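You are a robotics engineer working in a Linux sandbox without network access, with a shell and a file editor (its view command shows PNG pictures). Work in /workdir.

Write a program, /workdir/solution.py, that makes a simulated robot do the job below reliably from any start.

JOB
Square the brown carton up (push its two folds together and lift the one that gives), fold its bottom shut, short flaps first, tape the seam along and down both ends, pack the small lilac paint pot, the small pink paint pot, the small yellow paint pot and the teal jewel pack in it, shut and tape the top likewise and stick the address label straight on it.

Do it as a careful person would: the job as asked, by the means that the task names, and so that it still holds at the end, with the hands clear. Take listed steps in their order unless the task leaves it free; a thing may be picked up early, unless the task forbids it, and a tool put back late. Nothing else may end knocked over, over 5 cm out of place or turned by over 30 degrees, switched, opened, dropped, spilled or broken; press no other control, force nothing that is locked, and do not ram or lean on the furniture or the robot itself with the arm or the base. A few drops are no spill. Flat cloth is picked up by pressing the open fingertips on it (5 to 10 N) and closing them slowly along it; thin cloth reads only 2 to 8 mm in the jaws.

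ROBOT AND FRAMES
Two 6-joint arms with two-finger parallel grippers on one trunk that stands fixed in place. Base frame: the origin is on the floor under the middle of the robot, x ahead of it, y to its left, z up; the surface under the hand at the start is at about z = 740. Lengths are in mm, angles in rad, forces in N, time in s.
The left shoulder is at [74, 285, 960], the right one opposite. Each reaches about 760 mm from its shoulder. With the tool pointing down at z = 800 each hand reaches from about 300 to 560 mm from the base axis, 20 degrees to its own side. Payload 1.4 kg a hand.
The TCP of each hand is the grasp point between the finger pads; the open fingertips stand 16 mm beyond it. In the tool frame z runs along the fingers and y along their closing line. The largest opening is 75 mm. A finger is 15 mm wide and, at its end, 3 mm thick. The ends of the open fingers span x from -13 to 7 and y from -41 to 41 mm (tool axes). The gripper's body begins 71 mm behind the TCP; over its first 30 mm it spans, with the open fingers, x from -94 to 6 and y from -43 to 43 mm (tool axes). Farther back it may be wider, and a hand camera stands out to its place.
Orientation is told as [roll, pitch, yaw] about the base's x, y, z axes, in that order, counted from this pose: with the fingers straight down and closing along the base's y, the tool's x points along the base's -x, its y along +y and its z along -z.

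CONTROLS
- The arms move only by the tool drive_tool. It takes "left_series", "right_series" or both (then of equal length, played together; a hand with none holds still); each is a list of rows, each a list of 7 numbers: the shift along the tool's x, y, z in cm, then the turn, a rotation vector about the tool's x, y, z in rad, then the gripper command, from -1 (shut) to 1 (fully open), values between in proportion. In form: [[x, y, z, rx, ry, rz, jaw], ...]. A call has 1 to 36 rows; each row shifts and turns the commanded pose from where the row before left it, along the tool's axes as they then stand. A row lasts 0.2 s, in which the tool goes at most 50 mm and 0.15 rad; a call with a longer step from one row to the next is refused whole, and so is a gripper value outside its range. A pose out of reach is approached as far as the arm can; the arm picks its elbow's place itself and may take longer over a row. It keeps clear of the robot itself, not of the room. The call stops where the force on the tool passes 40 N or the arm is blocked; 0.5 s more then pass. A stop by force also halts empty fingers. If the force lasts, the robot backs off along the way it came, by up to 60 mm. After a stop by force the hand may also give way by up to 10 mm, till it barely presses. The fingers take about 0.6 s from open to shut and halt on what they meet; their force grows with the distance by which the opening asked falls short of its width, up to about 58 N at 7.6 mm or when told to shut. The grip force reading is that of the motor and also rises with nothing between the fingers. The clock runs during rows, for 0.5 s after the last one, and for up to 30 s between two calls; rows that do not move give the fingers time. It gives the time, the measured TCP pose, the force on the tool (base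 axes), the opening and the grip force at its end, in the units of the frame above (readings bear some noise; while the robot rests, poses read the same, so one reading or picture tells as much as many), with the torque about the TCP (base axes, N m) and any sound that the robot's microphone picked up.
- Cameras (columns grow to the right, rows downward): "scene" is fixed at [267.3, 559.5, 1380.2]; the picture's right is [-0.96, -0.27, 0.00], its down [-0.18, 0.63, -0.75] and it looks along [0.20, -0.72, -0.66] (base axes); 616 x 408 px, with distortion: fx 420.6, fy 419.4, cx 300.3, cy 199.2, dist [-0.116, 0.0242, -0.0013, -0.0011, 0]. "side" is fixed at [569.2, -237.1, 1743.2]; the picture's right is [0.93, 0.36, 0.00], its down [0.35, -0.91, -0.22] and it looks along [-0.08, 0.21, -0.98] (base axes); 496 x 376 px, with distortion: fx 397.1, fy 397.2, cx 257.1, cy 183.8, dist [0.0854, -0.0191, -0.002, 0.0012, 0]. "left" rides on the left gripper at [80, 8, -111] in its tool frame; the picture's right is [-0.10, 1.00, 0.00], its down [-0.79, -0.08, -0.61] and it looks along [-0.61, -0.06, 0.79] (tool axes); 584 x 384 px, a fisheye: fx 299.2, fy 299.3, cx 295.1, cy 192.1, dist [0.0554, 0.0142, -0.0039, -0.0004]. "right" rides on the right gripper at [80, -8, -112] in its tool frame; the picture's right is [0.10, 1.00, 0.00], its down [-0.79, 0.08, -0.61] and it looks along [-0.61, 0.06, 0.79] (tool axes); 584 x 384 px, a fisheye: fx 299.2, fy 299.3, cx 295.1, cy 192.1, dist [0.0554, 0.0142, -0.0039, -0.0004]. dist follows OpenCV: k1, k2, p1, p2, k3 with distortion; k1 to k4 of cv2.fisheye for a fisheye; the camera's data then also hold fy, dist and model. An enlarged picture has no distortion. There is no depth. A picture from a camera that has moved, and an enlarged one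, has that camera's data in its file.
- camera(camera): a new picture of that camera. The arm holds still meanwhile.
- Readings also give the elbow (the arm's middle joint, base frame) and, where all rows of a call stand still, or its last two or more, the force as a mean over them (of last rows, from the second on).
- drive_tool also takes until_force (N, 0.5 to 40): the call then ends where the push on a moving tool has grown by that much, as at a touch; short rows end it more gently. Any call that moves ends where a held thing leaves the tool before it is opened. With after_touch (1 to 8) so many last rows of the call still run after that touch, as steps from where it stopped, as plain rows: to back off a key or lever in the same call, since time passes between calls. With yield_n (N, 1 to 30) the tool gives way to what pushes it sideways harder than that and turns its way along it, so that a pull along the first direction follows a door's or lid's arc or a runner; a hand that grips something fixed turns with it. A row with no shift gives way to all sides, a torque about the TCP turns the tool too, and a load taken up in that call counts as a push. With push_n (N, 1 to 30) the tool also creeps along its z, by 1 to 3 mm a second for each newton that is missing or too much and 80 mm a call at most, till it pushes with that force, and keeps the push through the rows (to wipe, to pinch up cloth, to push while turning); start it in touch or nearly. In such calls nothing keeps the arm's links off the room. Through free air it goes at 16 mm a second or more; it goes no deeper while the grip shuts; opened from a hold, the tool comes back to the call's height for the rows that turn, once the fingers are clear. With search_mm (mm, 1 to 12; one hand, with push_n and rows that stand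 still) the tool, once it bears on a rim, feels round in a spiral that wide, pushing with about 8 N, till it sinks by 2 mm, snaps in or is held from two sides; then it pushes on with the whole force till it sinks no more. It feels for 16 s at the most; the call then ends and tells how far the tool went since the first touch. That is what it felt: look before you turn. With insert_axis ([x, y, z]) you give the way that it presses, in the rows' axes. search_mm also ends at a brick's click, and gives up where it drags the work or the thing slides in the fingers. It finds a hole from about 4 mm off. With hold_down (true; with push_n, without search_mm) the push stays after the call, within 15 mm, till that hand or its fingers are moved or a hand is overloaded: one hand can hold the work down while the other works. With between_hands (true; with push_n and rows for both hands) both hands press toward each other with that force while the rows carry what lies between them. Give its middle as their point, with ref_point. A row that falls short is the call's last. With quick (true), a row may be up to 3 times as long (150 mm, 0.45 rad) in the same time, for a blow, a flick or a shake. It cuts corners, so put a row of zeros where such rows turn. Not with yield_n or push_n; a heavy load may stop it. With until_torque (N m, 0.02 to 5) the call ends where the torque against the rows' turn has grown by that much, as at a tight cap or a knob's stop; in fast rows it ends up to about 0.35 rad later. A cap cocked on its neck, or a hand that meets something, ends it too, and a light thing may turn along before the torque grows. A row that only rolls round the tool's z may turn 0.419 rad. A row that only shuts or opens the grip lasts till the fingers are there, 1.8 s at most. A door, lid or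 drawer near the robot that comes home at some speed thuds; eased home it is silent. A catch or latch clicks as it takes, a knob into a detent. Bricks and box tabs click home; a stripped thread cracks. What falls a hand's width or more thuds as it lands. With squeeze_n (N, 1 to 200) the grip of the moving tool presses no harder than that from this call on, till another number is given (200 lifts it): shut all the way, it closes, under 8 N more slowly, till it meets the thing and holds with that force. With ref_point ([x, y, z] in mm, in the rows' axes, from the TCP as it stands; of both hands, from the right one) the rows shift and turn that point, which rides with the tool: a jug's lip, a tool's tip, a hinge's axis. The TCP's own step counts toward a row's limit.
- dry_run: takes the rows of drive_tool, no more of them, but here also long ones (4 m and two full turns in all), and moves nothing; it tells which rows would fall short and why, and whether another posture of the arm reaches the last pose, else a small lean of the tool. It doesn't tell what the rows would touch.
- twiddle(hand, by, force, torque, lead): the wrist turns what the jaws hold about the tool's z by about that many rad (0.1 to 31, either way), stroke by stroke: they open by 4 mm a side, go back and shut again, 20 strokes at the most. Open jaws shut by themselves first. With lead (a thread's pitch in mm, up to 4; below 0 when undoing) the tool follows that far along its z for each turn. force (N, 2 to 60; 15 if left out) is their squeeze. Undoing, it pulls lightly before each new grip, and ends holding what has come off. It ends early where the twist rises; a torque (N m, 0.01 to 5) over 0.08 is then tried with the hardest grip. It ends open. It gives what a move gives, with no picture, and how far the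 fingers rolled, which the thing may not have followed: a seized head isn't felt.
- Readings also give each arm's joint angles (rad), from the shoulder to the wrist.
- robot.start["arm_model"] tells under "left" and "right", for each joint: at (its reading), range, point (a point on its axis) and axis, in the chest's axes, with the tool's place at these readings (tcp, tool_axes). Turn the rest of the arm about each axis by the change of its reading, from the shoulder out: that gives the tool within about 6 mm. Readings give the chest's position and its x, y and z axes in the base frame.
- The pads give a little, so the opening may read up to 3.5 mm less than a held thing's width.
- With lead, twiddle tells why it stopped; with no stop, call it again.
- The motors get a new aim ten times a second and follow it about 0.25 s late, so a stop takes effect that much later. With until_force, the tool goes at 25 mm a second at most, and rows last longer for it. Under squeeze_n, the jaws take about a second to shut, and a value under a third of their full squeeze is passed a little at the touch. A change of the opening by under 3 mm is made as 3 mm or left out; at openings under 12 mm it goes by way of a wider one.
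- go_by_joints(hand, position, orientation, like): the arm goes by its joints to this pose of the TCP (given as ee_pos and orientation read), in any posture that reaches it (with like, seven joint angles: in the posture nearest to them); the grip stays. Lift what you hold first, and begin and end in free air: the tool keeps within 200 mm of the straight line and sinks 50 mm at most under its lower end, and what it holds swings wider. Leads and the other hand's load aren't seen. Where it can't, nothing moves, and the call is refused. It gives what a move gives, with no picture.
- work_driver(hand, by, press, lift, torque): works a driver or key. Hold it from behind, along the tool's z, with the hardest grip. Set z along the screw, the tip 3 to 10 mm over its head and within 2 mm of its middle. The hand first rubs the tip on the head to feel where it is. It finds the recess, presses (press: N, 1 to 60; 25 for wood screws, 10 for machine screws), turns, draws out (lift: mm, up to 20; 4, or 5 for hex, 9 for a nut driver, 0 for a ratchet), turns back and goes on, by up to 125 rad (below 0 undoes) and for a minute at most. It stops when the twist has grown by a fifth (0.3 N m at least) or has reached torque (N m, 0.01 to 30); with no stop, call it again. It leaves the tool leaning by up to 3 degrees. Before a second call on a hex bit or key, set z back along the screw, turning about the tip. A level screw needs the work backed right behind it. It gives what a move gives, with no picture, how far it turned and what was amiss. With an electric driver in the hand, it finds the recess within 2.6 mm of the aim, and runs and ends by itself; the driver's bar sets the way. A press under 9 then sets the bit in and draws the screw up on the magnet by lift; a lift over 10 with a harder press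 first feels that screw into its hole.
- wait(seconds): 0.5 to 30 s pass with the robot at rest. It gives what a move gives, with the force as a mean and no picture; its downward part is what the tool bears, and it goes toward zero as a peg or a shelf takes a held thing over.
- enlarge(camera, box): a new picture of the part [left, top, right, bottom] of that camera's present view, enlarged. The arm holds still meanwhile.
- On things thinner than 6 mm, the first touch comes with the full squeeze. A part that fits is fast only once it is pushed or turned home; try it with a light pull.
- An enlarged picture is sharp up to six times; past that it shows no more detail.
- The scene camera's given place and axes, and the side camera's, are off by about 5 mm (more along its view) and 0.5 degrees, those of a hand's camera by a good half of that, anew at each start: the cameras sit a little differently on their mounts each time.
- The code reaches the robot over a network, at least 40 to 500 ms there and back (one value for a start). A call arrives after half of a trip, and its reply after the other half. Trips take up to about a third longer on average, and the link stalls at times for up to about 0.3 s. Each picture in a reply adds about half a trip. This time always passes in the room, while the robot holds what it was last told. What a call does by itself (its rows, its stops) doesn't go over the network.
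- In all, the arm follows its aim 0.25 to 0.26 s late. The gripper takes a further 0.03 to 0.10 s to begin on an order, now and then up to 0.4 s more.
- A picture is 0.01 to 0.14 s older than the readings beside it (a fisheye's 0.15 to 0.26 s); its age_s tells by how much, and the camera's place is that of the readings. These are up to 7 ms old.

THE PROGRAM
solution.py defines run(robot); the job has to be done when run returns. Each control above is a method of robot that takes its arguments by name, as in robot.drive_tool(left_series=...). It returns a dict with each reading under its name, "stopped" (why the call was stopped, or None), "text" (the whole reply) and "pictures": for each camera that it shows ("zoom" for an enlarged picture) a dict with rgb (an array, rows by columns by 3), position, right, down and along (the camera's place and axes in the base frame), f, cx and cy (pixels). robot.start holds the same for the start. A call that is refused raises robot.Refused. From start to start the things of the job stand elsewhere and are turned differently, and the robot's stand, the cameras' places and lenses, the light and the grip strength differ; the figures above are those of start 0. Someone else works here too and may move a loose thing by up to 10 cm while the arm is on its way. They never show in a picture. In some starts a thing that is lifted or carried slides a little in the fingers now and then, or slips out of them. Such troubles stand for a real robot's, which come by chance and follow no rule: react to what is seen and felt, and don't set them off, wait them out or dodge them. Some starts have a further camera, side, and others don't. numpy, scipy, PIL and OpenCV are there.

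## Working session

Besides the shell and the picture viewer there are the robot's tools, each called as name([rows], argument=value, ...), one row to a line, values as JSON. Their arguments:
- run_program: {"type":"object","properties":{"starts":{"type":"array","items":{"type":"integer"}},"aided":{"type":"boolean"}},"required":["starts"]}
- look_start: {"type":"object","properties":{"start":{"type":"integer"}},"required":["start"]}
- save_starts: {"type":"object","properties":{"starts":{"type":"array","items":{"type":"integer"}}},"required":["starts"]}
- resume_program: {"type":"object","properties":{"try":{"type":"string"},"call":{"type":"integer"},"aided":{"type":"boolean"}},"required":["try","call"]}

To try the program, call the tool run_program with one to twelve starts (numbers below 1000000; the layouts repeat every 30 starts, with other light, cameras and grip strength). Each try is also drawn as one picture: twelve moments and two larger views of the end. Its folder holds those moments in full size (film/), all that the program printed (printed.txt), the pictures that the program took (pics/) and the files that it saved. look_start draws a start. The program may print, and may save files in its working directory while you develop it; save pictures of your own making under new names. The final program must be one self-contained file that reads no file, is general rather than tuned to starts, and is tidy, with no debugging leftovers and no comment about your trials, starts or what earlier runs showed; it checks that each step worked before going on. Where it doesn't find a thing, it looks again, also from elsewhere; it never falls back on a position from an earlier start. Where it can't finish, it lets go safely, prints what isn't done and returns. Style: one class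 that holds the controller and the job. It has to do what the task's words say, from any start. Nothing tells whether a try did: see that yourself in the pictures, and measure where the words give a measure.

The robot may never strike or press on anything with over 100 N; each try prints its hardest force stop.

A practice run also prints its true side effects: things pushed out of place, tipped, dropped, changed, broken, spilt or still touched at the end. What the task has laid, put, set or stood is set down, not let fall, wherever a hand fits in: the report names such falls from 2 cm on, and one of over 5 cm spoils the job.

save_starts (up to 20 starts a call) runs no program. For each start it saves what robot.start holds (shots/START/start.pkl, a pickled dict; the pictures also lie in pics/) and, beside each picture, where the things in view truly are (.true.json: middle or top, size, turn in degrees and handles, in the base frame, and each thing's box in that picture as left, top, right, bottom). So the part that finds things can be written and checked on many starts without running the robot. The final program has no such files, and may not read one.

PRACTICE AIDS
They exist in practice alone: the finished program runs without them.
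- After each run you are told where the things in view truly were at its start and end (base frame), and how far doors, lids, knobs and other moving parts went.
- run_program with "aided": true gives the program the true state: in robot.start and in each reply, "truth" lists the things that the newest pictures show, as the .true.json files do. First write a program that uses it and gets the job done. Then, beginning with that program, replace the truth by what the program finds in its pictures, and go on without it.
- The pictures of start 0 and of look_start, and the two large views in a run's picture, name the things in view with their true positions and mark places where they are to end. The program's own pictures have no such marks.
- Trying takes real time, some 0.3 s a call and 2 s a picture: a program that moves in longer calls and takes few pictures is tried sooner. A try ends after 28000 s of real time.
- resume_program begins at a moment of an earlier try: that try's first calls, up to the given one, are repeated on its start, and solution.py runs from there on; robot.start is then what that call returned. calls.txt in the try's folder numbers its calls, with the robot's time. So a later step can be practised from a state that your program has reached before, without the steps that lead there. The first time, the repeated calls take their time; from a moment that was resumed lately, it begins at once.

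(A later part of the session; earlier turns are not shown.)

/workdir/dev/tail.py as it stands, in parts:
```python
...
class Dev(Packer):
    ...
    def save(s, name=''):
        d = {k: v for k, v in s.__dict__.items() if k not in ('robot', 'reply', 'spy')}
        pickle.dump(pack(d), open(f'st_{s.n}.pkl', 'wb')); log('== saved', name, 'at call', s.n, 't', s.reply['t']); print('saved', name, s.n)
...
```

```bash
cd /workdir; cat dev/tail.py x/e2.py dev/lg.sh build.sh
```

```text
# ================================================================ DEV ONLY
import pickle, re, sys, os, time, traceback
np.set_printoptions(precision=1, suppress=True, linewidth=170)
LOG = open('log.txt', 'a')
def log(*a): print(*a, file=LOG, flush=True)
class Dev(Packer):
    n = 0; T = {}; verbose = False
    def call(s, control, **k):
        r = super().call(control, **k); s.n += 1
        s.T = dict(s.T, **{t['name']: t for t in r.get('truth', [])}); s.fresh = {t['name']: t for t in r.get('truth', [])}
        if 'left_ee_pos' in r:
            notes = [l for l in r['text'].split('\n') if l.strip() and not re.match(r'(t:|left_|right_|chest|left joints|right joints|pictures|hardest|stops so)', l)]
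            if notes or r['stopped']: log(f'#{s.n} note:', repr(r['stopped']), *notes)
        return r
    def move(s, left=None, right=None, **k):
        st = super().move(left, right, **k)
        if s.verbose: s.report(*[h for h, w in zip(HANDS, (left, right)) if w is not None])
        return st
    def look(s, name):
        v = super().look(name); os.makedirs('views', exist_ok=True); keep(f'views/{s.n:03d}_{name}', (v, s.fresh)); return v
    def report(s, *hands):
        for h in hands:
            p, R = s.pose(h); log(f'#{s.n}', h[0], 'at', p, 'err', p - s.goal[h].p, 'rot', np.degrees(rot_vector(R @ s.goal[h].R.T)), 'F', vec(s.reply.get(h + '_mean force', s.reply[h + '_ft_force'])), 'w', s.width(h))
    def save(s, name=''):
        d = {k: v for k, v in s.__dict__.items() if k not in ('robot', 'reply', 'spy')}
        pickle.dump(pack(d), open(f'st_{s.n}.pkl', 'wb')); log('== saved', name, 'at call', s.n, 't', s.reply['t']); print('saved', name, s.n)
    def restore(s, run, n): s.__dict__.update(unpack(pickle.load(open(f'/workdir/runs/{run}/st_{n}.pkl', 'rb'))))
    def bl(s, *a):
        T = getattr(s, 'fresh', {}); o = ''
        for n, t in sorted(T.items(), key=lambda x: x[0].split()[::-1]):
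            if 'now' in t and abs(t['now']) > 1.5 and not (n.endswith('wall') and abs(t['now'] - 90) < 3): o += ' ' + ''.join(w[0] for w in n.split()[2:]).rstrip('f') + '=%d' % t['now']
        t = T.get('brown carton inside'); c = T.get('brown carton')
        log(f'#{s.n}', *a, 'T:', o, t and (t['top'], t['yaw']), c and c.get('tilt'))
def pack(x):
    if isinstance(x, tuple) and hasattr(x, '_fields'): return ('__nt__', type(x).__name__, [pack(v) for v in x])
    if isinstance(x, dict): return {k: pack(v) for k, v in x.items()}
    if isinstance(x, (list, tuple)): return type(x)(pack(v) for v in x)
    return x
def unpack(x):
    if isinstance(x, tuple) and len(x) == 3 and isinstance(x[0], str) and x[0] == '__nt__': return globals()[x[1]](*[unpack(v) for v in x[2]])
    if isinstance(x, dict): return {k: unpack(v) for k, v in x.items()}
    if isinstance(x, (list, tuple)): return type(x)(unpack(v) for v in x)
    return x
def keep(name, x): pickle.dump(pack(x), open(name + '.pkl', 'wb'))
def fetch(f): return unpack(pickle.load(open(f, 'rb')))
def resume(robot, run=None, n=0):
    s = Dev.__new__(Dev); s.robot = robot; s.reply = robot.start
    s.contact = dict.fromkeys(HANDS, 10 * UP); s.cargo = dict.fromkeys(HANDS); s.things = {}
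    if run: s.restore(run, n); return s
    shots, s.mount, s.T, s.fixed = fetch('/workdir/runs/040_start24/shots.pkl'); s.error, s.clear = fetch('/workdir/v/err24.pkl')
    s.command, s.bias, s.load, s.n = {}, {}, dict.fromkeys(HANDS), n; s.goal = {h: Way(jaw=robot.start[h + '_width']) for h in HANDS}
    for h in HANDS:
        s.call('go_by_joints', hand=h, position=s.reply[h + '_ee_pos'], orientation=s.reply[h + '_orientation'])
    for h in HANDS: s.adopt(h)
    return s
def zoom(s, name, P, w=80):
    v = s.__dict__.setdefault('fx', {}).get(name) if name in s.fixed else None
    if v is None: v = s.fx[name] = s.look(name)
    hh, ww = v.rgb.shape[:2]; u, t = project(v, P); u = np.clip(u, w, ww - w); t = np.clip(t, w * hh / ww, hh - w * hh / ww)
    return s.call('enlarge', camera=name, box=[int(u - w), int(t - w * hh / ww), int(u + w), int(t + w * hh / ww)])['pictures']['zoom']
def boxT(s):
    t = s.T.get('brown carton inside'); return vec(t['top']), t['yaw']
def marg(h, ways): return min(inverse(h, w[0], w[1])[1] for w in ways)
def peek(s, hand, P, d, az, tilt, roll=0):
    "hand pose whose camera has P a little above its picture centre, d away"
    R = aim(az, tilt, roll); o, A = s.mount[hand]
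    return Way(vec(P) - R @ (A @ unit(vec(0, -.3, 1))) * d - R @ o, R, OPEN)
def ortho(v, o, G, x0, x1, y0, y1, z, k=.5):
    "plane z of frame (o,G); x to the right, y up; ticks every 10/50"
    im = lookup(v.rgb, project(v, grid(o + G @ vec(x0, y1, z), G[:, 0] * k, -G[:, 1] * k, (x1 - x0) / k, (y1 - y0) / k)), cv2.INTER_CUBIC).copy()
    for x in range(-(-x0 // 10) * 10, x1, 10):
        for y in range(-(-y0 // 10) * 10, y1, 10):
            cv2.circle(im, (int((x - x0) / k), int((y1 - y) / k)), 1 if x % 50 == 0 and y % 50 == 0 else 0, (255, 255, 0), -1)
        if x % 50 == 0: cv2.putText(im, str(x), (int((x - x0) / k) - 8, 10), 0, .33, (255, 255, 255))
    for y in range(-(-y0 // 50) * 50, y1, 50): cv2.putText(im, str(y), (0, int((y1 - y) / k) + 3), 0, .33, (255, 255, 255))
    return im
def show(ims, cols=2, name='a'):
    h, w = max(i.shape[0] for i in ims), max(i.shape[1] for i in ims); W = np.zeros((h * -(-len(ims) // cols), w * cols, 3), np.uint8)
    for k, i in enumerate(ims): W[k // cols * h:k // cols * h + i.shape[0], k % cols * w:k % cols * w + i.shape[1]] = i if i.ndim == 3 else i[..., None]
    cv2.imwrite(f'/workdir/v/{name}.png', W[:, :, ::-1])
def truth_of(T, name):
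    try:
        if name == 'tape gun':
            t = T['red tape gun']; return vec(t['centre']) + turn('z', t['yaw']) @ vec(141.5, -50, 0), t['yaw']
        if name == 'label': t = T['address label']; return vec(t['centre']), t['yaw'] + 90
        if name == 'blank': t = T['brown carton']; return vec(t['centre']), t['yaw'] + 180
        if name == 'carton': t = T['brown carton inside']; return vec(t['top']), t['yaw']
        t = [v for k, v in T.items() if k.endswith(name.replace(' pot', ' paint pot'))][0]; return vec(t['centre']), t['yaw']
    except Exception: return None
def brief(a):
    if isinstance(a, Place): return '(%.0f %.0f %.0f°)' % (*a.at[:2], a.yaw)
    if isinstance(a, (float, np.floating)): return '%.0f' % a
    return str(a) if isinstance(a, (str, int)) else None
def traced(name):
    f = getattr(Packer, name)
    def g(s, *a, **k):
        s.depth = getattr(s, 'depth', 0) + 1; log(f'#{s.n} t{s.reply["t"]:.0f}', '>' * s.depth, name, *filter(None, map(brief, a)))
        try: r = f(s, *a, **k)
        finally: s.depth -= 1
        if name == 'choose_station': log('    station', brief(r[0]), round(r[1]))
        return r
    setattr(Dev, name, g)
def _note(s, name, p):
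    if p.doubt is not None and sys._getframe(1).f_code.co_name in ('locate', 'approach', 'seek', 'map_table'):
        t = truth_of(getattr(s, 'fresh', {}), name)
        log(f'#{s.n}   saw', name, brief(p), vec(p.shape).round() if len(p.shape) else '', 'm%.2f' % p.match, *(('err', (p.at - t[0])[:2], '%.1f°' % wrap(p.yaw - t[1], 180) * ('pot' not in name)) if t else ()))
        if name in ('blank', 'carton'): s.bl()
    return Packer.note(s, name, p)
Dev.note = _note
def _follow(s, plan, leg, hands=HANDS, **k):
    st = Packer.follow(s, plan, leg, hands, **k)
    if s.verbose is not None: log(f'#{s.n}   leg', leg, *[f'{h[0]} err {(s.pose(h)[0] - s.goal[h].p).round()} F {vec(s.reply[h + "_ft_force"]).round()} w{s.width(h):.0f}' for h in plan if h in hands], st or '')
    if getattr(s, 'spy', None): s.spy()
    return st
Dev.follow = _follow
for _n in ('choose_station relocate take convey seek inspect slide_blank open_blank tip_up swing_gun grasp_gun bring fold_shorts fold_longs fetch_gun regrip_gun lay_gun tape tape_seam flip pack put_in stick_label peel return_gun close').split():
    if hasattr(Packer, _n): traced(_n)
def attempt(s, *steps):
    for step in steps:
        name, *a = step if isinstance(step, tuple) else (step,)
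        try: getattr(s, name)(*a); s.depth = 0; s.save(name)
        except Exception as e:
            log(traceback.format_exc()[-900:]); print('FAILED', name, repr(e)); return False
    return True
def started(robot):
    s = Dev(robot); s.begin(); shots = s.survey(); s.swing_to(**PARK); keep('shots', (shots, s.mount, s.T, s.fixed))
    s.calibrate(shots); s.map_table(shots); s.gun_home = s.places['tape gun']; s.save('mapped'); return s
def again(robot):
    "resume from the newest state saved on this start at this moment"
    import glob
    start = re.search(r'_start(\d+)', os.getcwd()).group(1)
    for f in sorted(glob.glob(f'/workdir/runs/*_start{start}/log.txt'), reverse=True):
        for n, t in re.findall(r'== saved .* at call (\d+) t ([\d.]+)', open(f).read()):
            if abs(float(t) - robot.start['t']) < .15:
                s = resume(robot, f.split('/')[-2], int(n)); [s.__dict__.setdefault(k, v) for k, v in dict(heard='', packed={}, gun_grip=(HANDLE, aim(180, 0)), gun_home=s.places.get('tape gun')).items()]; s.depth = 0; log('resumed', f, n)
                return s
    raise RuntimeError(f'no state at t {robot.start["t"]}')
def steps(s):
    return [('erect', s.erect), ('shorts1', s.fold_shorts), ('longs1', lambda: s.fold_longs([s.taping(), s.turning()], 50) or 1 / 0), ('tape1', s.tape), ('flip', s.flip), ('pack', s.pack),
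            ('shorts2', s.fold_shorts), ('longs2', lambda: s.fold_longs([s.taping(), s.labelling()], 0) or 1 / 0), ('tape2', s.tape), ('label', s.stick_label), ('home', s.return_gun)]
def carry_on(s, first, last='home'):
    todo = steps(s); names = [n for n, _ in todo]
    for name, f in todo[names.index(first):names.index(last) + 1]:
        try: f(); s.depth = 0; s.save(name)
        except Exception as e:
            log(''.join(traceback.format_exception(e)[-5:])[-900:]); print('FAILED', name, repr(e)); return False
    return True
def spying(s):
    def spy():
        f = [x.name for x in traceback.extract_stack()]
        if not {'take', 'relocate', 'slide_blank'} & set(f): s.call('camera', camera='side' if 'side' in s.fixed and {'tape_seam', 'put_in'} & set(f) else 'scene'); s.bl()
    s.spy = spy
def _feel(s):
    Packer.feel_gun(s); t = s.fresh.get('red tape gun'); (p, R), (g, A) = s.pose('left'), s.gun_grip
    log(f'#{s.n}   grip', g, 'turned', np.degrees(rot_vector(A @ aim(180, 0).T)), *(('centre err', (p + R @ A.T @ (vec(-141.5, 50, 769) - g) - vec(t['centre']))) if t else ()))
Dev.feel_gun = _feel
def run(robot):
    s=started(robot); spying(s); carry_on(s,'erect')
#!/bin/bash
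# lg.sh run_start [from-line-regex] [width] : compact log
sed -n "/${2:-saved mapped}/,\$p" /workdir/runs/$1/log.txt | grep -v "^  File\|^    *[~^]\+$" | sed 's/\. / /g; s/\.\]/]/g; s/\[ */[/g; s/  */ /g; s/\.0\b//g' | cut -c1-${3:-130}
#!/bin/bash
# build.sh [experiment.py] : solution.py = src/* (+ dev tail + experiment); dev/S.py = importable copy
cd /workdir
cat src/[a-y]_*.py dev/tail.py > dev/S.py
if [ -n "$1" ]; then cat dev/S.py "$1" > solution.py; else cat src/[a-z]_*.py > solution.py; fi
python3 -m py_compile solution.py
```

```bash
cd /workdir; dev/lg.sh 067_start24 "saved longs1" 170
```

```text
== saved longs1 at call 203 t 360.6
#203 t361 > tape
#203 t361 >> choose_station carton (400 20 25°) 0 70
 station (396 27 23°) 14
#203 t361 >> fetch_gun
#203 t361 >>> choose_station tape gun (408 465 70°) 0 70
 station (408 465 70°) 14
#203 t361 >>> swing_gun (408 465 70°)
#203 t361 >>>> grasp_gun
#209 saw tape gun (635 295 7°) m0.76 err [-2.2 8.7] 1°
#210 leg 1 l err [-5 -0 -0] F [0 -1 2] w55 
#211 T: fb=48 lb=92 rb=92 ([401, 26, 911], -158) 90
#214 leg 2 l err [-3 0 4] F [-1 0 4] w55 
#215 T: fb=48 lb=92 ([401, 26, 911], -158) 90
#220 t382 >>>> lay_gun (408 465 70°)
#228 saw tape gun (415 472 70°) m0.73 err [-0.9 9.3] 1.1°
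#228 t390 >>> choose_station tape gun (408 465 70°) 0 110
 station (415 472 70°) 11
#228 t390 >>> grasp_gun
#232 saw tape gun (409 465 70°) m0.71 err [-6.3 3.1] 0.9°
#236 saw tape gun (410 465 70°) m0.73 err [-5.9 3.3] 0.8°
#237 leg 1 l err [-4 0 -2] F [0 1 2] w55 
#238 T: fb=48 lb=92 rb=92 ([401, 26, 911], -158) 90
#241 leg 2 l err [-5 0 -1] F [0 0 1] w55 
#242 T: fb=48 lb=92 rb=92 ([401, 26, 911], -158) 90
#245 t409 >> tape_seam
#249 grip [-199.2 33.9 759.6] turned [0 -2.2 -0.6] centre err [-0.5 -3.4 0.3]
#253 saw carton (397 27 23°) [917 93 49 90 43 84] m0.96 err [-4.1 1.1] 0.9°
#253 T: bb=50 fb=48 lb=92 rb=92 ([401, 26, 911], -158) 90
#254 leg 1 r err [-4 2 -2] F [1 2 2] w0 
#255 T: bb=50 fb=48 lb=92 rb=92 ([401, 26, 911], -158) 90
#257 leg 2 r err [-2 -1 1] F [-0 -0 20] w0 
#258 T: bb=89 fb=90 lb=94 rb=92 ([397, 21, 911], -158) 90
#262 leg 1 l err [-3 -1 -6] F [-1 -0 -3] w22 
#263 T: bb=89 fb=90 lb=94 rb=92 ([397, 21, 911], -158) 90
#266 leg 2 l err [-2 0 -2] F [-7 1 -4] w22 
#267 T: bb=89 fb=90 lb=94 rb=92 ([397, 21, 911], -158) 90
#268 note: None heard: rip, rip, snap
#269 leg 3 l err [-41 -7 -73] F [-10 -2 -3] w22 
#270 T: bb=89 fb=90 lb=94 rb=92 ([397, 21, 911], -157) 90
#271 leg 3 r err [1 -0 -2] F [3 2 -1] w0 
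#272 T: bb=89 fb=90 lb=92 rb=92 ([450, 44, 911], -159) 90
#273 leg 4 l err [-7 7 -84] F [-7 0 -5] w22 
#274 T: bb=89 fb=90 lb=92 rb=92 ([578, 81, 912], -162) 90
#275 leg 4 r err [-36 -25 -80] F [-0 -0 1] w0 
#276 T: bb=89 fb=90 lb=92 rb=92 ([578, 81, 912], -162) 90
#278 leg 5 l err [-21 -13 11] F [0 -0 1] w22 
#279 T: bb=89 fb=90 lb=91 rb=92 ([636, 106, 911], -166) 90
#280 leg 6 l err [-18 -14 -18] F [6 -1 -6] w22 
#281 T: bb=89 fb=90 lb=91 rb=92 ([636, 106, 911], -166) 90
#282 leg 7 l err [3 -1 -6] F [-1 1 -7] w22 
#283 T: bb=89 fb=90 lb=91 rb=92 ([669, 142, 911], -163) 90
#284 leg 5 r err [4 0 2] F [-0 1 -2] w0 
#285 T: bb=89 fb=90 lb=91 rb=92 ([669, 142, 911], -163) 90
#286 t488 >> lay_gun (415 472 70°)
#292 t501 >> inspect carton
#298 saw carton (666 146 17°) [917 91 87 90 87 80] m0.87 err [-3 4.5] 0.2°
#298 T: bb=89 fb=90 rb=92 ([669, 142, 911], -163) 90
== saved tape1 at call 298 t 507.4
#298 t507 > flip
#298 t507 >> choose_station carton (400 20 25°) 50 70
 station (400 20 25°) 14
#298 t507 >> bring (400 20 25°)
 mover(station)
 try: r = f(s, *a, **k)
 plan = self.approach('carton', best)
 raise Trouble(f'the {h} hand cannot get at the {name}')
<run_path>.Trouble: the right hand cannot get at the carton
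```

```bash
cd /workdir; dev/lg.sh 067_start5 "saved longs1" 170; ls runs/067_start24/pics | tail -60 | tr '\n' ' '
```

```text
== saved longs1 at call 266 t 562
#266 t562 > tape
#266 t562 >> choose_station carton (400 20 25°) 0 70
 station (402 12 24°) 14
#266 t562 >> fetch_gun
#266 t562 >>> choose_station tape gun (408 465 70°) 0 70
 station (408 465 70°) 14
#266 t562 >>> swing_gun (408 465 70°)
#266 t562 >>>> grasp_gun
#272 saw tape gun (629 297 7°) m0.72 err [3.5 8.2] 1.2°
#273 leg 1 l err [-6 0 -1] F [1 -0 2] w55 
#274 T: fb=51 lb=94 rb=93 ([403, 8, 911], -156) 90
#277 leg 2 l err [-5 0 2] F [0 1 4] w55 
#278 T: fb=51 lb=94 ([403, 8, 911], -156) 90
#283 t593 >>>> lay_gun (408 465 70°)
#291 saw tape gun (416 469 69°) m0.51 err [11.4 6.4] -0.6°
#291 t602 >>> choose_station tape gun (408 465 70°) 0 110
 station (416 469 69°) 13
#291 t602 >>> grasp_gun
#295 saw tape gun (407 465 70°) m0.65 err [2.4 2.5] -0°
#299 saw tape gun (408 465 70°) m0.69 err [3.5 2.3] -0°
#300 leg 1 l err [-10 -0 -3] F [1 1 1] w55 
#301 T: fb=51 lb=94 rb=93 ([403, 8, 911], -156) 90
#304 leg 2 l err [-6 1 -3] F [-1 1 2] w55 
#305 T: fb=51 lb=94 rb=93 ([403, 8, 911], -156) 90
#308 t631 >> tape_seam
#312 grip [-195.2 33 765.1] turned [0 0 -0] centre err [4.1 -1.6 1.9]
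#316 saw carton (401 11 24°) [917 93 48 90 51 85] m0.97 err [-1.5 3.2] 0.3°
#316 T: bb=48 fb=51 lb=94 rb=93 ([403, 8, 911], -156) 90
#317 leg 1 r err [-3 2 -2] F [0 -0 2] w0 
#318 T: bb=48 fb=51 lb=94 rb=93 ([403, 8, 911], -156) 90
#320 leg 2 r err [-5 4 0] F [-2 0 21] w0 
#321 T: bb=88 fb=90 lb=94 rb=94 ([398, 1, 911], -156) 90
#325 leg 1 l err [-2 -0 -9] F [-0 -0 -1] w22 
#326 T: bb=88 fb=90 lb=94 rb=94 ([398, 1, 911], -156) 90
#329 leg 2 l err [-0 -0 1] F [-6 -1 -3] w22 
#330 T: bb=88 fb=90 lb=94 rb=94 ([398, 1, 911], -156) 90
#332 leg 3 l err [-42 -8 -79] F [-10 -3 -3] w22 
#333 T: bb=88 fb=90 lb=94 rb=94 ([398, 1, 911], -156) 90
#335 leg 3 r err [3 2 0] F [-1 2 -3] w0 
#336 T: bb=52 fb=53 lb=94 rb=93 ([400, -64, 911], -167) 90
#336 t687 >> tape_seam
#340 grip [-197.9 33.5 760.4] turned [0 -2.9 -0.2] centre err [3.8 -0.2 -0.1]
#344 saw carton (402 -36 17°) [917 90 51 90 51 90] m0.92 err [1.3 3.6] 0.5°
#344 T: bb=52 fb=53 lb=94 rb=93 ([401, -40, 911], -164) 90
 if self.tape_seam():
 try: r = f(s, *a, **k)
 plan, place = self.approach('carton', self.taping()), self.places['carton']
 raise Trouble(f'the {h} hand cannot get at the {name}')
<run_path>.Trouble: the left hand cannot get at the carton

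244_left.json 244_left.png 246_scene.json 246_scene.png 247_side.json 247_side.png 248_left.json 248_left.png 250_scene.json 250_scene.png 254_scene.json 254_scene.png 259_left.json 259_left.png 260_scene.json 260_scene.png 261_side.json 261_side.png 264_scene.json 264_scene.png 265_side.json 265_side.png 267_side.json 267_side.png 270_side.json 270_side.png 271_scene.json 271_scene.png 272_side.json 272_side.png 273_right.json 273_right.png 275_side.json 275_side.png 279_side.json 279_side.png 282_side.json 282_side.png 284_side.json 284_side.png 287_side.json 287_side.png 289_side.json 289_side.png 292_side.json 292_side.png 294_side.json 294_side.png 297_side.json 297_side.png 299_side.json 299_side.png 310_scene.json 310_scene.png 311_side.json 311_side.png 312_left.json 312_left.png 313_right.json 313_right.png 
```

```bash
cd /workdir; cat x/tape1.py x/tape2.py x/gunlib.py; ls runs/067_start24/pics | grep png | tail -32 | tr '\n' ' '; cat dev/mont.py
```

```text
exec(open('/workdir/x/gunlib.py').read())
GRIP=vec(-206,33,-6)
def run(robot):
    s=resume(robot,'049_start24',179); s.verbose=True; c,psi=vec(409,24,0),39; t=heading(psi); n=heading(psi+90); s.contact['left']=vec(206,33,-6)
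    R=aim(90,60); W=lambda d,z: Way(c-t*92+n*d+UP*z-R[:,2]*16,R,0)
    s.swing_to(right=W(-130,900)); s.move(right=[W(-100,835),W(-38,835),W(-100,835),W(-160,960)],step=12); s.call('camera',camera='side'); s.bl(); c,psi=boxT(s); c[2]=0; psi=wrap(psi,180); t=heading(psi)
    s.swing_to(left=roller(c-t*170+UP*1000+heading(psi+90)*30,psi,0),right=barway(c,psi,40,47,lift=60))
    s.move(right=barway(c,psi,40,47,lift=20)); s.settle('right')
    s.move(right=[barway(c,psi,40,a) for a in (47,58,68,78,90)],step=8,hold=2); zoom(s,'side',c+UP*917,60); s.bl('bar'); c,psi=boxT(s); c[2]=0; psi=wrap(psi,180); t=heading(psi)
    P=lambda a,z: c+t*a+UP*z
    s.move(left=[roller(P(-150,940),psi,0),roller(P(-140,862),psi,0)],step=20); s.settle('left'); zoom(s,'side',c+UP*917,60); inhand(s); s.c,s.psi=c,psi; s.save('at wall')
    s.move(left=roller(P(-126,862),psi,0,t*4),step=5,hold=3); zoom(s,'side',c+UP*917,60); inhand(s); s.bl()
    s.move(left=roller(P(-126,915),psi,0,t*4),step=5,hold=1); zoom(s,'side',c+UP*917,60); s.bl(); others(s)
    s.move(left=[roller(P(-114-12*np.cos(deg(a)),919+12*np.sin(deg(a))),psi,a/9,(t*np.cos(deg(a))*4-UP*np.sin(deg(a))*6)) for a in (0,30,60,90)],step=4)
    s.move(left=roller(P(-65,931),psi,10,-UP*10),step=5,hold=1); zoom(s,'side',c+UP*917,60); zoom(s,'scene',c+UP*917,90); s.bl(); inhand(s); others(s)
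    s.save('on top')
MOCKT={'brown carton inside':dict(top=[400,35,911],yaw=21)}
exec(open('/workdir/x/gunlib.py').read())
GRIP=vec(-198,33,-7)
def run(robot):
    s=resume(robot,'051_start24',201); s.verbose=True; c,psi=s.c,s.psi; t=heading(psi); s.contact['left']=vec(198,33,-7); Z=np.zeros(3)
    P=lambda a,z: c+t*a+UP*z
    def shot(): zoom(s,'scene',P(40,917),90); s.bl(); inhand(s)
    s.move(left=roller(P(-45,931),psi,10,-UP*12+t*1),step=5)
    g=s.goal['right']; s.move(right=[Way(force=Z),Way(g.p+20*UP),Way(g.p+40*UP-g.R[:,2]*90)],step=15); shot()
    s.move(left=roller(P(95,931),psi,10,-UP*12+t*1),step=8); shot()
    s.swing_to(right=barway(c,psi,-45,90,lift=25)); s.move(right=barway(c,psi,-45,90,N=15),step=8,hold=1); shot(); s.save('at far edge')
    s.move(left=roller(P(105,931),psi,55,-UP*4+t*1),step=8); shot()
    s.move(left=[roller(P(113+12*np.sin(deg(a)),919+12*np.cos(deg(a))),psi,55,(-t*np.sin(deg(a))*3-UP*np.cos(deg(a))*3)) for a in (0,30,60,90)],step=4); shot()
    s.move(left=roller(P(125,862),psi,58,-t*3.5),step=5,hold=1); shot(); s.save('down the end')
    for th in (45,35,25):
        s.move(left=roller(P(125+max(0,(40-th)*.45),862),psi,th,-t*3.5),step=5,hold=1); shot()
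    s.save('leaned')
GRIP=vec(-190,33,-4); FLIP=aim(0,0,180)
def gun_axes(travel,lean):
    t=heading(travel); x=-UP*np.cos(deg(lean))-t*np.sin(deg(lean)); z=np.cross(UP,t); return np.c_[x,np.cross(z,x),z]
def gunT(s):
    t=s.T['red tape gun']; G=turn('z',t['yaw']); return vec(t['centre'])+G@vec(141.5,-50,0),G
def gl(s):
    t=s.fresh.get('red tape gun'); log('   gun',t and {k:t[k] for k in t if k in('centre','yaw','tilt','handles')})
def up(w,d): return w._replace(p=w.p+d*UP)
def bar(c,psi,along,az=94,tilt=82,over=22,z=918.7,N=0,lift=0):
    R=aim(az,tilt); P=vec(c[0],c[1],z+lift)+heading(psi)*along+heading(az)*over
    return Way(P-R@vec(7,0,16),R,0,-N*UP)
def roller(P,psi,lean,F=(0,0,0)):
    G=gun_axes(psi,lean); return Way(P+G@GRIP,G@FLIP,0,vec(F))
def inhand(s):
    t=s.fresh.get('red tape gun')
    if t: p,R=s.pose('left'); log('   in hand: centre',(vec(t['centre'])-p)@R,'(48.5 -17 -4) handle',(vec(t['handles'][0])-p)@R,'(-45 0 -4)')
def barway(c,psi,along,a,az=94,tilt=84,N=None,lift=0,over=13):
    R=aim(az,tilt); k=77-76*np.sin(deg(a))+over
    P=vec(c[0],c[1],918.7+76*np.cos(deg(a))+lift)+heading(psi)*along+heading(az)*k/np.sin(deg(az-psi))
    return Way(P-R@vec(7,0,16),R,0,-UP*(0 if lift else np.interp(a,[47,90],[3,18]) if N is None else N))
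def others(s): log('   other',[(n,{k:v for k,v in t.items() if k not in('name','box')}) for n,t in s.fresh.items() if not re.search('pot|pack|carton|gun|label|shirt',n)])
def tipway(P,az,tilt,F=(0,0,0),roll=0):
    R=aim(az,tilt,roll); return Way(vec(P)-R[:,2]*16,R,0,vec(F))
def clear(h,w,B,skip=0):
    sp=body(chain(h,inverse(h,w[0],w[1])[0]),w.jaw or 0); d=np.min([clearance(sp,b) for b in B],0); loc=(sp[:,:3]-w[0])@w[1]
    d[loc[:,2]>16-skip]=999; k=d.argmin(); return '%.0f@%s'%(d[k],loc[k].round().astype(int).tolist())
def tipR(P,R,F=(0,0,0)): return Way(vec(P)-R[:,2]*16,R,0,vec(F))
def world24(s,gun=None):
    I=np.eye(3); B=lambda x,y,a,sx,sy,h: [block(vec(x,y,TABLE),turn('z',a),(-sx/2,-sy/2,0),(sx/2,sy/2,h))]
    s.things.update(lilac=B(312,-321,0,45,45,38),pink=B(469,-315,0,45,45,38),yellow=B(297,-185,0,45,45,38),pack=B(377,-411,26,70,45,26),feeder=B(615,-314,-96,120,145,75),
      wall=[block(np.zeros(3),I,(0,-900,0),(1500,-555,2000))],card=[block(vec(770,60,0),turn('z',-10),(-130,-200,0),(130,200,1000))])
    if gun: s.things['gun']=B(*gun,307,125,58)
def cartonB(c,psi,h): return [block(vec(c[0],c[1],TABLE),turn('z',psi),(-114,-79,0),(114,79,h))]
def tipgap(s,h,w,B,skip=22):
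    sp=body(chain(h,s.solve(h,w)[0]),w.jaw or 0); return min(clearance(sp[(sp[:,:3]-w[0])@w[1][:,2]<16-skip],b).min() for b in B)
242_scene.png 243_side.png 244_left.png 246_scene.png 247_side.png 248_left.png 250_scene.png 254_scene.png 259_left.png 260_scene.png 261_side.png 264_scene.png 265_side.png 267_side.png 270_side.png 271_scene.png 272_side.png 273_right.png 275_side.png 279_side.png 282_side.png 284_side.png 287_side.png 289_side.png 292_side.png 294_side.png 297_side.png 299_side.png 310_scene.png 311_side.png 312_left.png 313_right.png import sys,glob
from PIL import Image, ImageDraw
# usage: mont.py out cols scale files...
out,cols,sc=sys.argv[1],int(sys.argv[2]),float(sys.argv[3]); fs=sys.argv[4:]
ims=[Image.open(f).convert('RGB') for f in fs]
w=int(max(i.width for i in ims)*sc);h=int(max(i.height for i in ims)*sc)
W=Image.new('RGB',(w*cols,h*((len(ims)+cols-1)//cols)))
for k,(f,i) in enumerate(zip(fs,ims)):
    i=i.resize((int(i.width*sc),int(i.height*sc)),Image.LANCZOS); ImageDraw.Draw(i).text((3,3),f.split('/')[-1][:-4],fill=(255,255,0))
    W.paste(i,((k%cols)*w,(k//cols)*h))
W.save('/workdir/v/'+out+'.png')
```

```bash
cd /workdir; cat > dev/crop.py <<'E'
import sys
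from PIL import Image, ImageDraw
# usage: crop.py out cols scale l,t,r,b files...
out,cols,sc=sys.argv[1],int(sys.argv[2]),float(sys.argv[3]); box=tuple(map(int,sys.argv[4].split(','))); fs=sys.argv[5:]
ims=[Image.open(f).convert('RGB').crop(box) for f in fs]
w=int(ims[0].width*sc);h=int(ims[0].height*sc)
W=Image.new('RGB',(w*cols,h*((len(ims)+cols-1)//cols)))
for k,(f,i) in enumerate(zip(fs,ims)):
    i=i.resize((w,h),Image.LANCZOS); ImageDraw.Draw(i).text((3,3),f.split('/')[-1][:-4],fill=(255,255,0))
    W.paste(i,((k%cols)*w,(k//cols)*h))
W.save('/workdir/v/'+out+'.png')
E
cd runs/067_start24/pics; python3 ../../../dev/crop.py a 3 1.8 100,60,380,270 275_side.png 279_side.png 282_side.png 284_side.png 287_side.png 289_side.png; sed -n 262,285p ../calls.txt | cut -c1-200; cd /workdir; dev/lg.sh 051_start24 resumed 170 | head -5; grep -v "^$" runs/051_start24/log.txt | cut -c1-170 | tail -25
```

```text
262 433.2 s drive_tool
263 433.3 s camera
264 434.3 s drive_tool
265 435.3 s drive_tool
266 437.1 s drive_tool
267 437.1 s camera
268 445.0 s drive_tool
269 446.0 s drive_tool
270 446.1 s camera
271 449.7 s drive_tool
272 449.8 s camera
273 454.0 s drive_tool
274 454.1 s camera
275 459.1 s drive_tool
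276 459.2 s camera
277 467.0 s drive_tool
278 470.0 s drive_tool
279 470.1 s camera
280 475.9 s drive_tool
281 476.0 s camera
282 480.4 s drive_tool
283 480.5 s camera
284 483.9 s drive_tool
285 484.0 s camera
#182 T:  bb=48 fb=46 lb=92 rb=90 ([385.0, 39.0, 911.0], -153.0) 90
#183 l at [ 188.6  -34.4 1204.6] err [-4.6 -2.6 -1.4] rot [ 0.7  0.3 -1.9] F [ 1.2  0.8 -1.8] w 21.8
#183 r at [ 416.    81.4 1031.7] err [-3.1  2.1 -7.5] rot [-1.3  0.1  0.5] F [5.5 1.7 1.2] w 0.0
#184 r at [412.7  81.8 995.7] err [-6.4  2.5 -3.4] rot [-0.8  1.3  0.5] F [ 0.8 -0.3  2.2] w 0.0
#187 r at [411.8  57.8 927.9] err [-8.9  0.6  0.6] rot [0.4 0.1 2. ] F [-0.9  1.3 20.2] w 0.0
#189 bar T:  bb=89 fb=90 lb=92 rb=90 ([382.0, 33.0, 911.0], -152.0) 90
#190 l at [ 230.   -50.2 1056.9] err [ -2.1   3.3 -11.1] rot [ 2.6  0.8 -0.2] F [-2.6  0.  -2.1] w 21.8
   in hand: centre [ 56.9 -17.4  -6.3] (48.5 -17 -4) handle [-36.9   0.7  -7. ] (-45 0 -4)
== saved at wall at call 193 t 389.3
#194 note: None heard: rip
#194 l at [ 242.4  -47.7 1065.5] err [-2.  -0.8 -2.5] rot [ 0.4 -0.1 -0.5] F [-4.7 -3.  -4.1] w 21.8
   in hand: centre [ 56.4 -17.6  -6.2] (48.5 -17 -4) handle [-36.5  -0.2  -6.9] (-45 0 -4)
#195 T:  bb=89 fb=90 lb=92 rb=91 ([382.0, 33.0, 911.0], -152.0) 90
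#196 note: None heard: rip
#196 l at [ 255.5  -38.8 1128.8] err [11.1  8.2  7.8] rot [ 0.5 -3.6  2.4] F [ 0.6  0.1 -6.3] w 21.8
#197 T:  bb=89 fb=90 lb=92 rb=91 ([383.0, 33.0, 911.0], -152.0) 90
   other []
#198 note: None heard: rip
#198 l at [ 290.9  -21.4 1131.7] err [ 3.8  2.9 -7.9] rot [ 2.  -1.1  1.2] F [-2.2  2.5 -1.1] w 21.8
#199 note: None heard: rip
#199 l at [ 324.6   -6.1 1131.8] err [-5.7 -4.9 -7.8] rot [ 0.6  1.6 -1.5] F [-4.8  0.   2.8] w 21.8
#201 T:  bb=90 fb=90 lb=92 rb=91 ([383.0, 33.0, 911.0], -152.0) 90
   in hand: centre [ 57.4 -17.   -7.3] (48.5 -17 -4) handle [-36.8   0.4  -8.3] (-45 0 -4)
   other []
== saved on top at call 201 t 400.9
```

View /workdir/v/a.png

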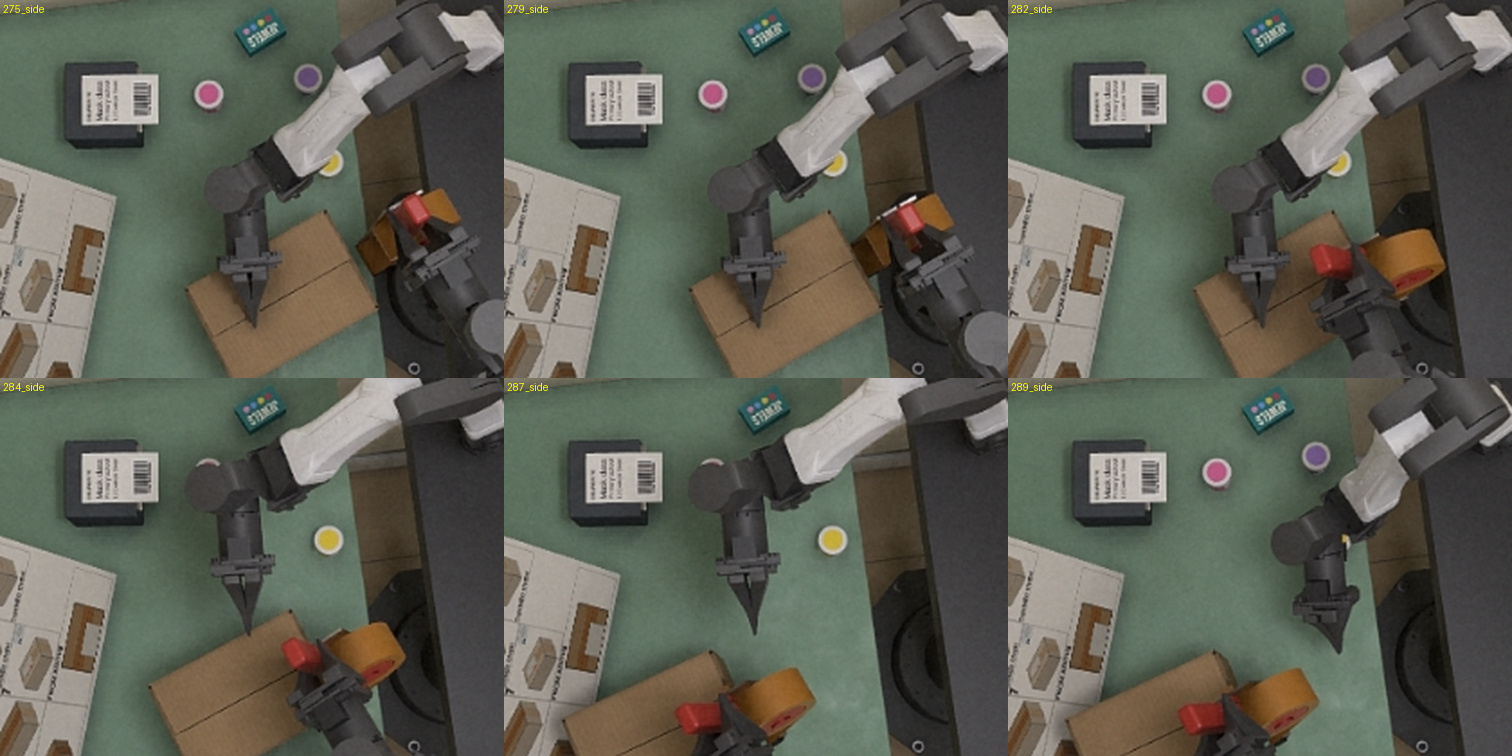

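```bash
cd /workdir; ls runs/067_start5/pics | grep png | tail -22 | tr '\n' ' '; sed -n '/^def held_gun/,/^def hold_of/p' src/b_see.py; grep -n "^RIM\|^HANDLE\|^ROLLER\|^GUN_TILTS\|^FLOOR\|^SLOTS\|^FLAP" -A1 src/b_see.py | cut -c1-170
```

```text
320_left.png 322_scene.png 326_scene.png 331_left.png 332_scene.png 333_side.png 336_scene.png 337_side.png 339_side.png 342_side.png 343_scene.png 344_side.png 345_right.png 347_side.png 351_side.png 354_side.png 357_side.png 359_left.png 360_scene.png 361_side.png 364_scene.png 365_side.png def held_gun(pitch, rise):
    return [(colour, (faces - HANDLE) @ turn('y', pitch).T + HANDLE + rise * UP) for colour, faces in KINDS['tape gun'].model()]


def cargo_of(name, place, pose):
    """Points all round a thing, in the axes of the tool that holds it."""
    points = shell(blocks_of(name, place))
    return np.c_[(points[:, :3] - pose[0]) @ pose[1], points[:, 3]]


def gun_cargo(p, R):
    return cargo_of('tape gun', Place(STILL, 0), (p, R))


def hold_of(name, place, pose):
182:RIM = {'bottom': TABLE + FLAP + HEIGHT, 'top': TABLE + 2 + HEIGHT}      # of the long flaps' hinges, by the end that is up
183-
--
255:HANDLE, ROLLER = vec(-197, 33, 765), vec(0, 0, 769)      # in the frame of the lying gun
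256:GUN_TILTS = 5, 15, 25, -5, 35, -15
257:FLOOR = TABLE + 2 * BOARD + .5
258-# Where the goods go: clear of the ends, which the short flaps sweep when they are creased.
259:SLOTS = dict(zip(GOODS, ((-23, 36), (-23, -36), (26, 36), (36, -36))))
260-
```

```bash
cd /workdir/runs/067_start5/pics; python3 ../../../dev/mont.py a 3 1.0 347_side.png 351_side.png 354_side.png 357_side.png 359_left.png 360_scene.png; cd /workdir; sed -n 183,300p src/b_see.py
```

```text
def walls(opening):
    """For each wall of the carton's cross-section, a long one first: its ends and its outward normal."""
    along, across = vec(LENGTH, 0, 0), WIDTH * heading(180 - opening)
    corners = -along / 2 + vec([0 * along, along, along + across, across])
    return [(a, b, np.cross(unit(b - a), UP)) for a, b in zip(corners, np.roll(corners, -1, 0))]


def lying_carton(opening):
    """x runs from the middle of the wall that it lies on toward the fold that stays down."""
    depth = (HEIGHT / 2 + FLAP) * UP
    faces = vec([vec([a - depth, b - depth, b + depth, a + depth]) + out * BOARD for a, b, out in walls(opening)])
    return [('brown', faces[..., [0, 2, 1]] + UP * (TABLE + BOARD + .8))]


def standing_carton(rim, opening, *flaps):
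    """The flaps at the upper end, in the order: right, far, left, near, as seen along x."""
    faces = []
    for k, ((a, b, out), angle) in enumerate(zip(walls(opening), flaps)):
        hinge, slot = UP * (rim - 4 * (k % 2)), unit(b - a) * 2
        tip = hinge + FLAP * (UP * math.cos(deg(angle)) - out * math.sin(deg(angle)))
        faces += [vec([a + UP * TABLE, b + UP * TABLE, b + hinge, a + hinge]) + out * BOARD,
                  vec([a + slot + hinge, b - slot + hinge, b - slot + tip, a + slot + tip]) + out * BOARD * .7]
    return [('brown', vec(faces) - WIDTH / 2 * heading(180 - opening))]


def lying_blocks(opening):
    shift, rise = WIDTH * heading(180 - opening)[:2]
    return [((min(shift, 0) - 114, -127, TABLE), (max(shift, 0) + 114, 127, TABLE + 9 + rise))]


def standing_blocks(rim, opening, *flaps):
    shear, long, short = abs(heading(opening)[0]) * WIDTH / 2, heading(min(flaps[::2])), heading(min(flaps[1::2]))
    x, y = 114 + shear + FLAP * max(0, -short[1]), 79 + FLAP * max(0, -long[1])
    return [((-x, -y, TABLE), (x, y, rim + 2 + FLAP * max(0, long[0], short[0])))]


# For each kind of thing: its pattern, the yaws to try, its model, how far its yaw and shape may be off from one
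# look to the next, and the blocks (low, high) that it fills.
Kind = namedtuple('Kind', 'marks yaws model spread blocks')
KINDS = {f'{colour} pot': Kind([(colour, 778, ring(10)), ('white', 778, ring(20))], [0],
                               lambda colour=colour: [(colour, flat(ring(16, count=20), 778.5))], (.01,),
                               lambda: [((-21, -21, TABLE), (21, 21, 778))]) for colour in ('lilac', 'pink', 'yellow')}
KINDS['jewel pack'] = Kind(
    [('teal', 766, lattice((-31, 31), (-18, 0, 18))), ('teal', 750, lattice((-28, 0, 28), (-15, 15)))], range(0, 180, 10),
    lambda: [('teal', slab(-35, 35, -22.5, 22.5, TABLE, 766))], (8,), lambda: [((-35, -23, TABLE), (35, 23, 766))])
KINDS['label'] = Kind(
    [('white', 815, lattice((-52, -25, 0, 25, 52), (-33, 33))),
     ('dark', 815, np.vstack([lattice((-15, 20, 55), (-48, 48)), lattice([70], (-30, 0, 30))]))], range(-60, 80, 6),
    lambda: [('white', flat([(-58, -38.5), (58, -38.5), (58, 38.5), (-58, 38.5)], 815.5))], (4,),
    lambda: [((-36, -60, TABLE), (88, 60, 815)), ((-57, -38, 813), (0, 38, 816))])
KINDS['tape gun'] = Kind(
    [('red', 797, ring(24, -105, 60)), ('red', 772, lattice(range(-285, -170, 20), (28, 38)))], range(-40, 130, 4),
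    lambda: [('red', flat(ring(37, -105, 60, 20), 797)), ('red', slab(-293, -164.5, 23.5, 43.5, 752, 786))], (4,),
    lambda: [((-295, 22, TABLE), (-160, 44, 786)), ((-160, 5, TABLE), (-50, 114, 798)), ((-60, -13, TABLE), (13, 50, 795))])
KINDS['blank'] = Kind(
    [('brown', 748, lattice(range(-248, 110, 43), (-114, 0, 114))),
     ('green', TABLE, np.vstack([lattice(range(-248, 110, 43), (-140, 140)), lattice((-275, 125), range(-100, 101, 40))]))],
    range(30, 210, 4), lying_carton, (4, 3), lying_blocks)
KINDS['carton'] = Kind(None, None, standing_carton, (5, .01, 3, 8, 8, 8, 8), standing_blocks)
KINDS['card'] = Kind(
    [('white', 755, lattice([7], range(-200, 201, 40))), ('white', 960, lattice([150], range(-200, 201, 40))),
     ('green', TABLE, np.vstack([lattice([-12], range(-200, 201, 40)), lattice((0, 20), (-228, 228))]))], range(-40, 90, 3),
    lambda: [('white', vec([[(0, -213, 746), (168, -213, 983), (168, 213, 983), (0, 213, 746)]]))], (4,),
    lambda: [((x - 2, -214, TABLE), (175, 214, TABLE + 6 + (x + 28) * 1.41)) for x in range(0, 168, 28)])


def blocks_of(name, place):
    return [block(place.at, turn('z', place.yaw), *box) for box in KINDS[name].blocks(*place.shape)]


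HANDLE, ROLLER = vec(-197, 33, 765), vec(0, 0, 769)      # in the frame of the lying gun
GUN_TILTS = 5, 15, 25, -5, 35, -15
FLOOR = TABLE + 2 * BOARD + .5
# Where the goods go: clear of the ends, which the short flaps sweep when they are creased.
SLOTS = dict(zip(GOODS, ((-23, 36), (-23, -36), (26, 36), (36, -36))))


def held_gun(pitch, rise):
    return [(colour, (faces - HANDLE) @ turn('y', pitch).T + HANDLE + rise * UP) for colour, faces in KINDS['tape gun'].model()]


def cargo_of(name, place, pose):
    """Points all round a thing, in the axes of the tool that holds it."""
    points = shell(blocks_of(name, place))
    return np.c_[(points[:, :3] - pose[0]) @ pose[1], points[:, 3]]


def gun_cargo(p, R):
    return cargo_of('tape gun', Place(STILL, 0), (p, R))


def hold_of(name, place, pose):
    """The middle of a thing's foot and points all round it, in the axes of the tool that holds it."""
    return (place.at + TABLE * UP - pose[0]) @ pose[1], cargo_of(name, place, pose)


def table_frame(views):
    """The near right corner of the green table top, its yaw and its width."""
    green = cv2.morphologyEx((votes(views, 'green', TABLE) > .5).astype(np.uint8), cv2.MORPH_OPEN, disc(2))
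    patches = ndimage.label(green)[0]
    points = MAP_LOW + MAP_STEP * np.argwhere((np.bincount(patches.ravel())[patches] > 600) & (patches > 0))
    if len(points) < 3000:
        raise Trouble('the table is not seen')
    hull = points[spatial.ConvexHull(points).vertices]

    def hugging(yaw):
        own = hull @ turn('z', yaw)[:2, :2]
        return sum(np.ptp(own[own[:, k] < own[:, k].min() + 8, 1 - k]) for k in (0, 1))

    yaws = np.arange(-20, 65, .5)
    scores = vec([hugging(yaw) for yaw in yaws])
    yaw = yaws[scores > scores.max() * .97].mean()
    own = hull @ turn('z', yaw)[:2, :2]
    return Place(turn('z', yaw) @ vec(*own.min(0) - 2, 0), yaw, (np.ptp(own[:, 1]) + 4,))
```

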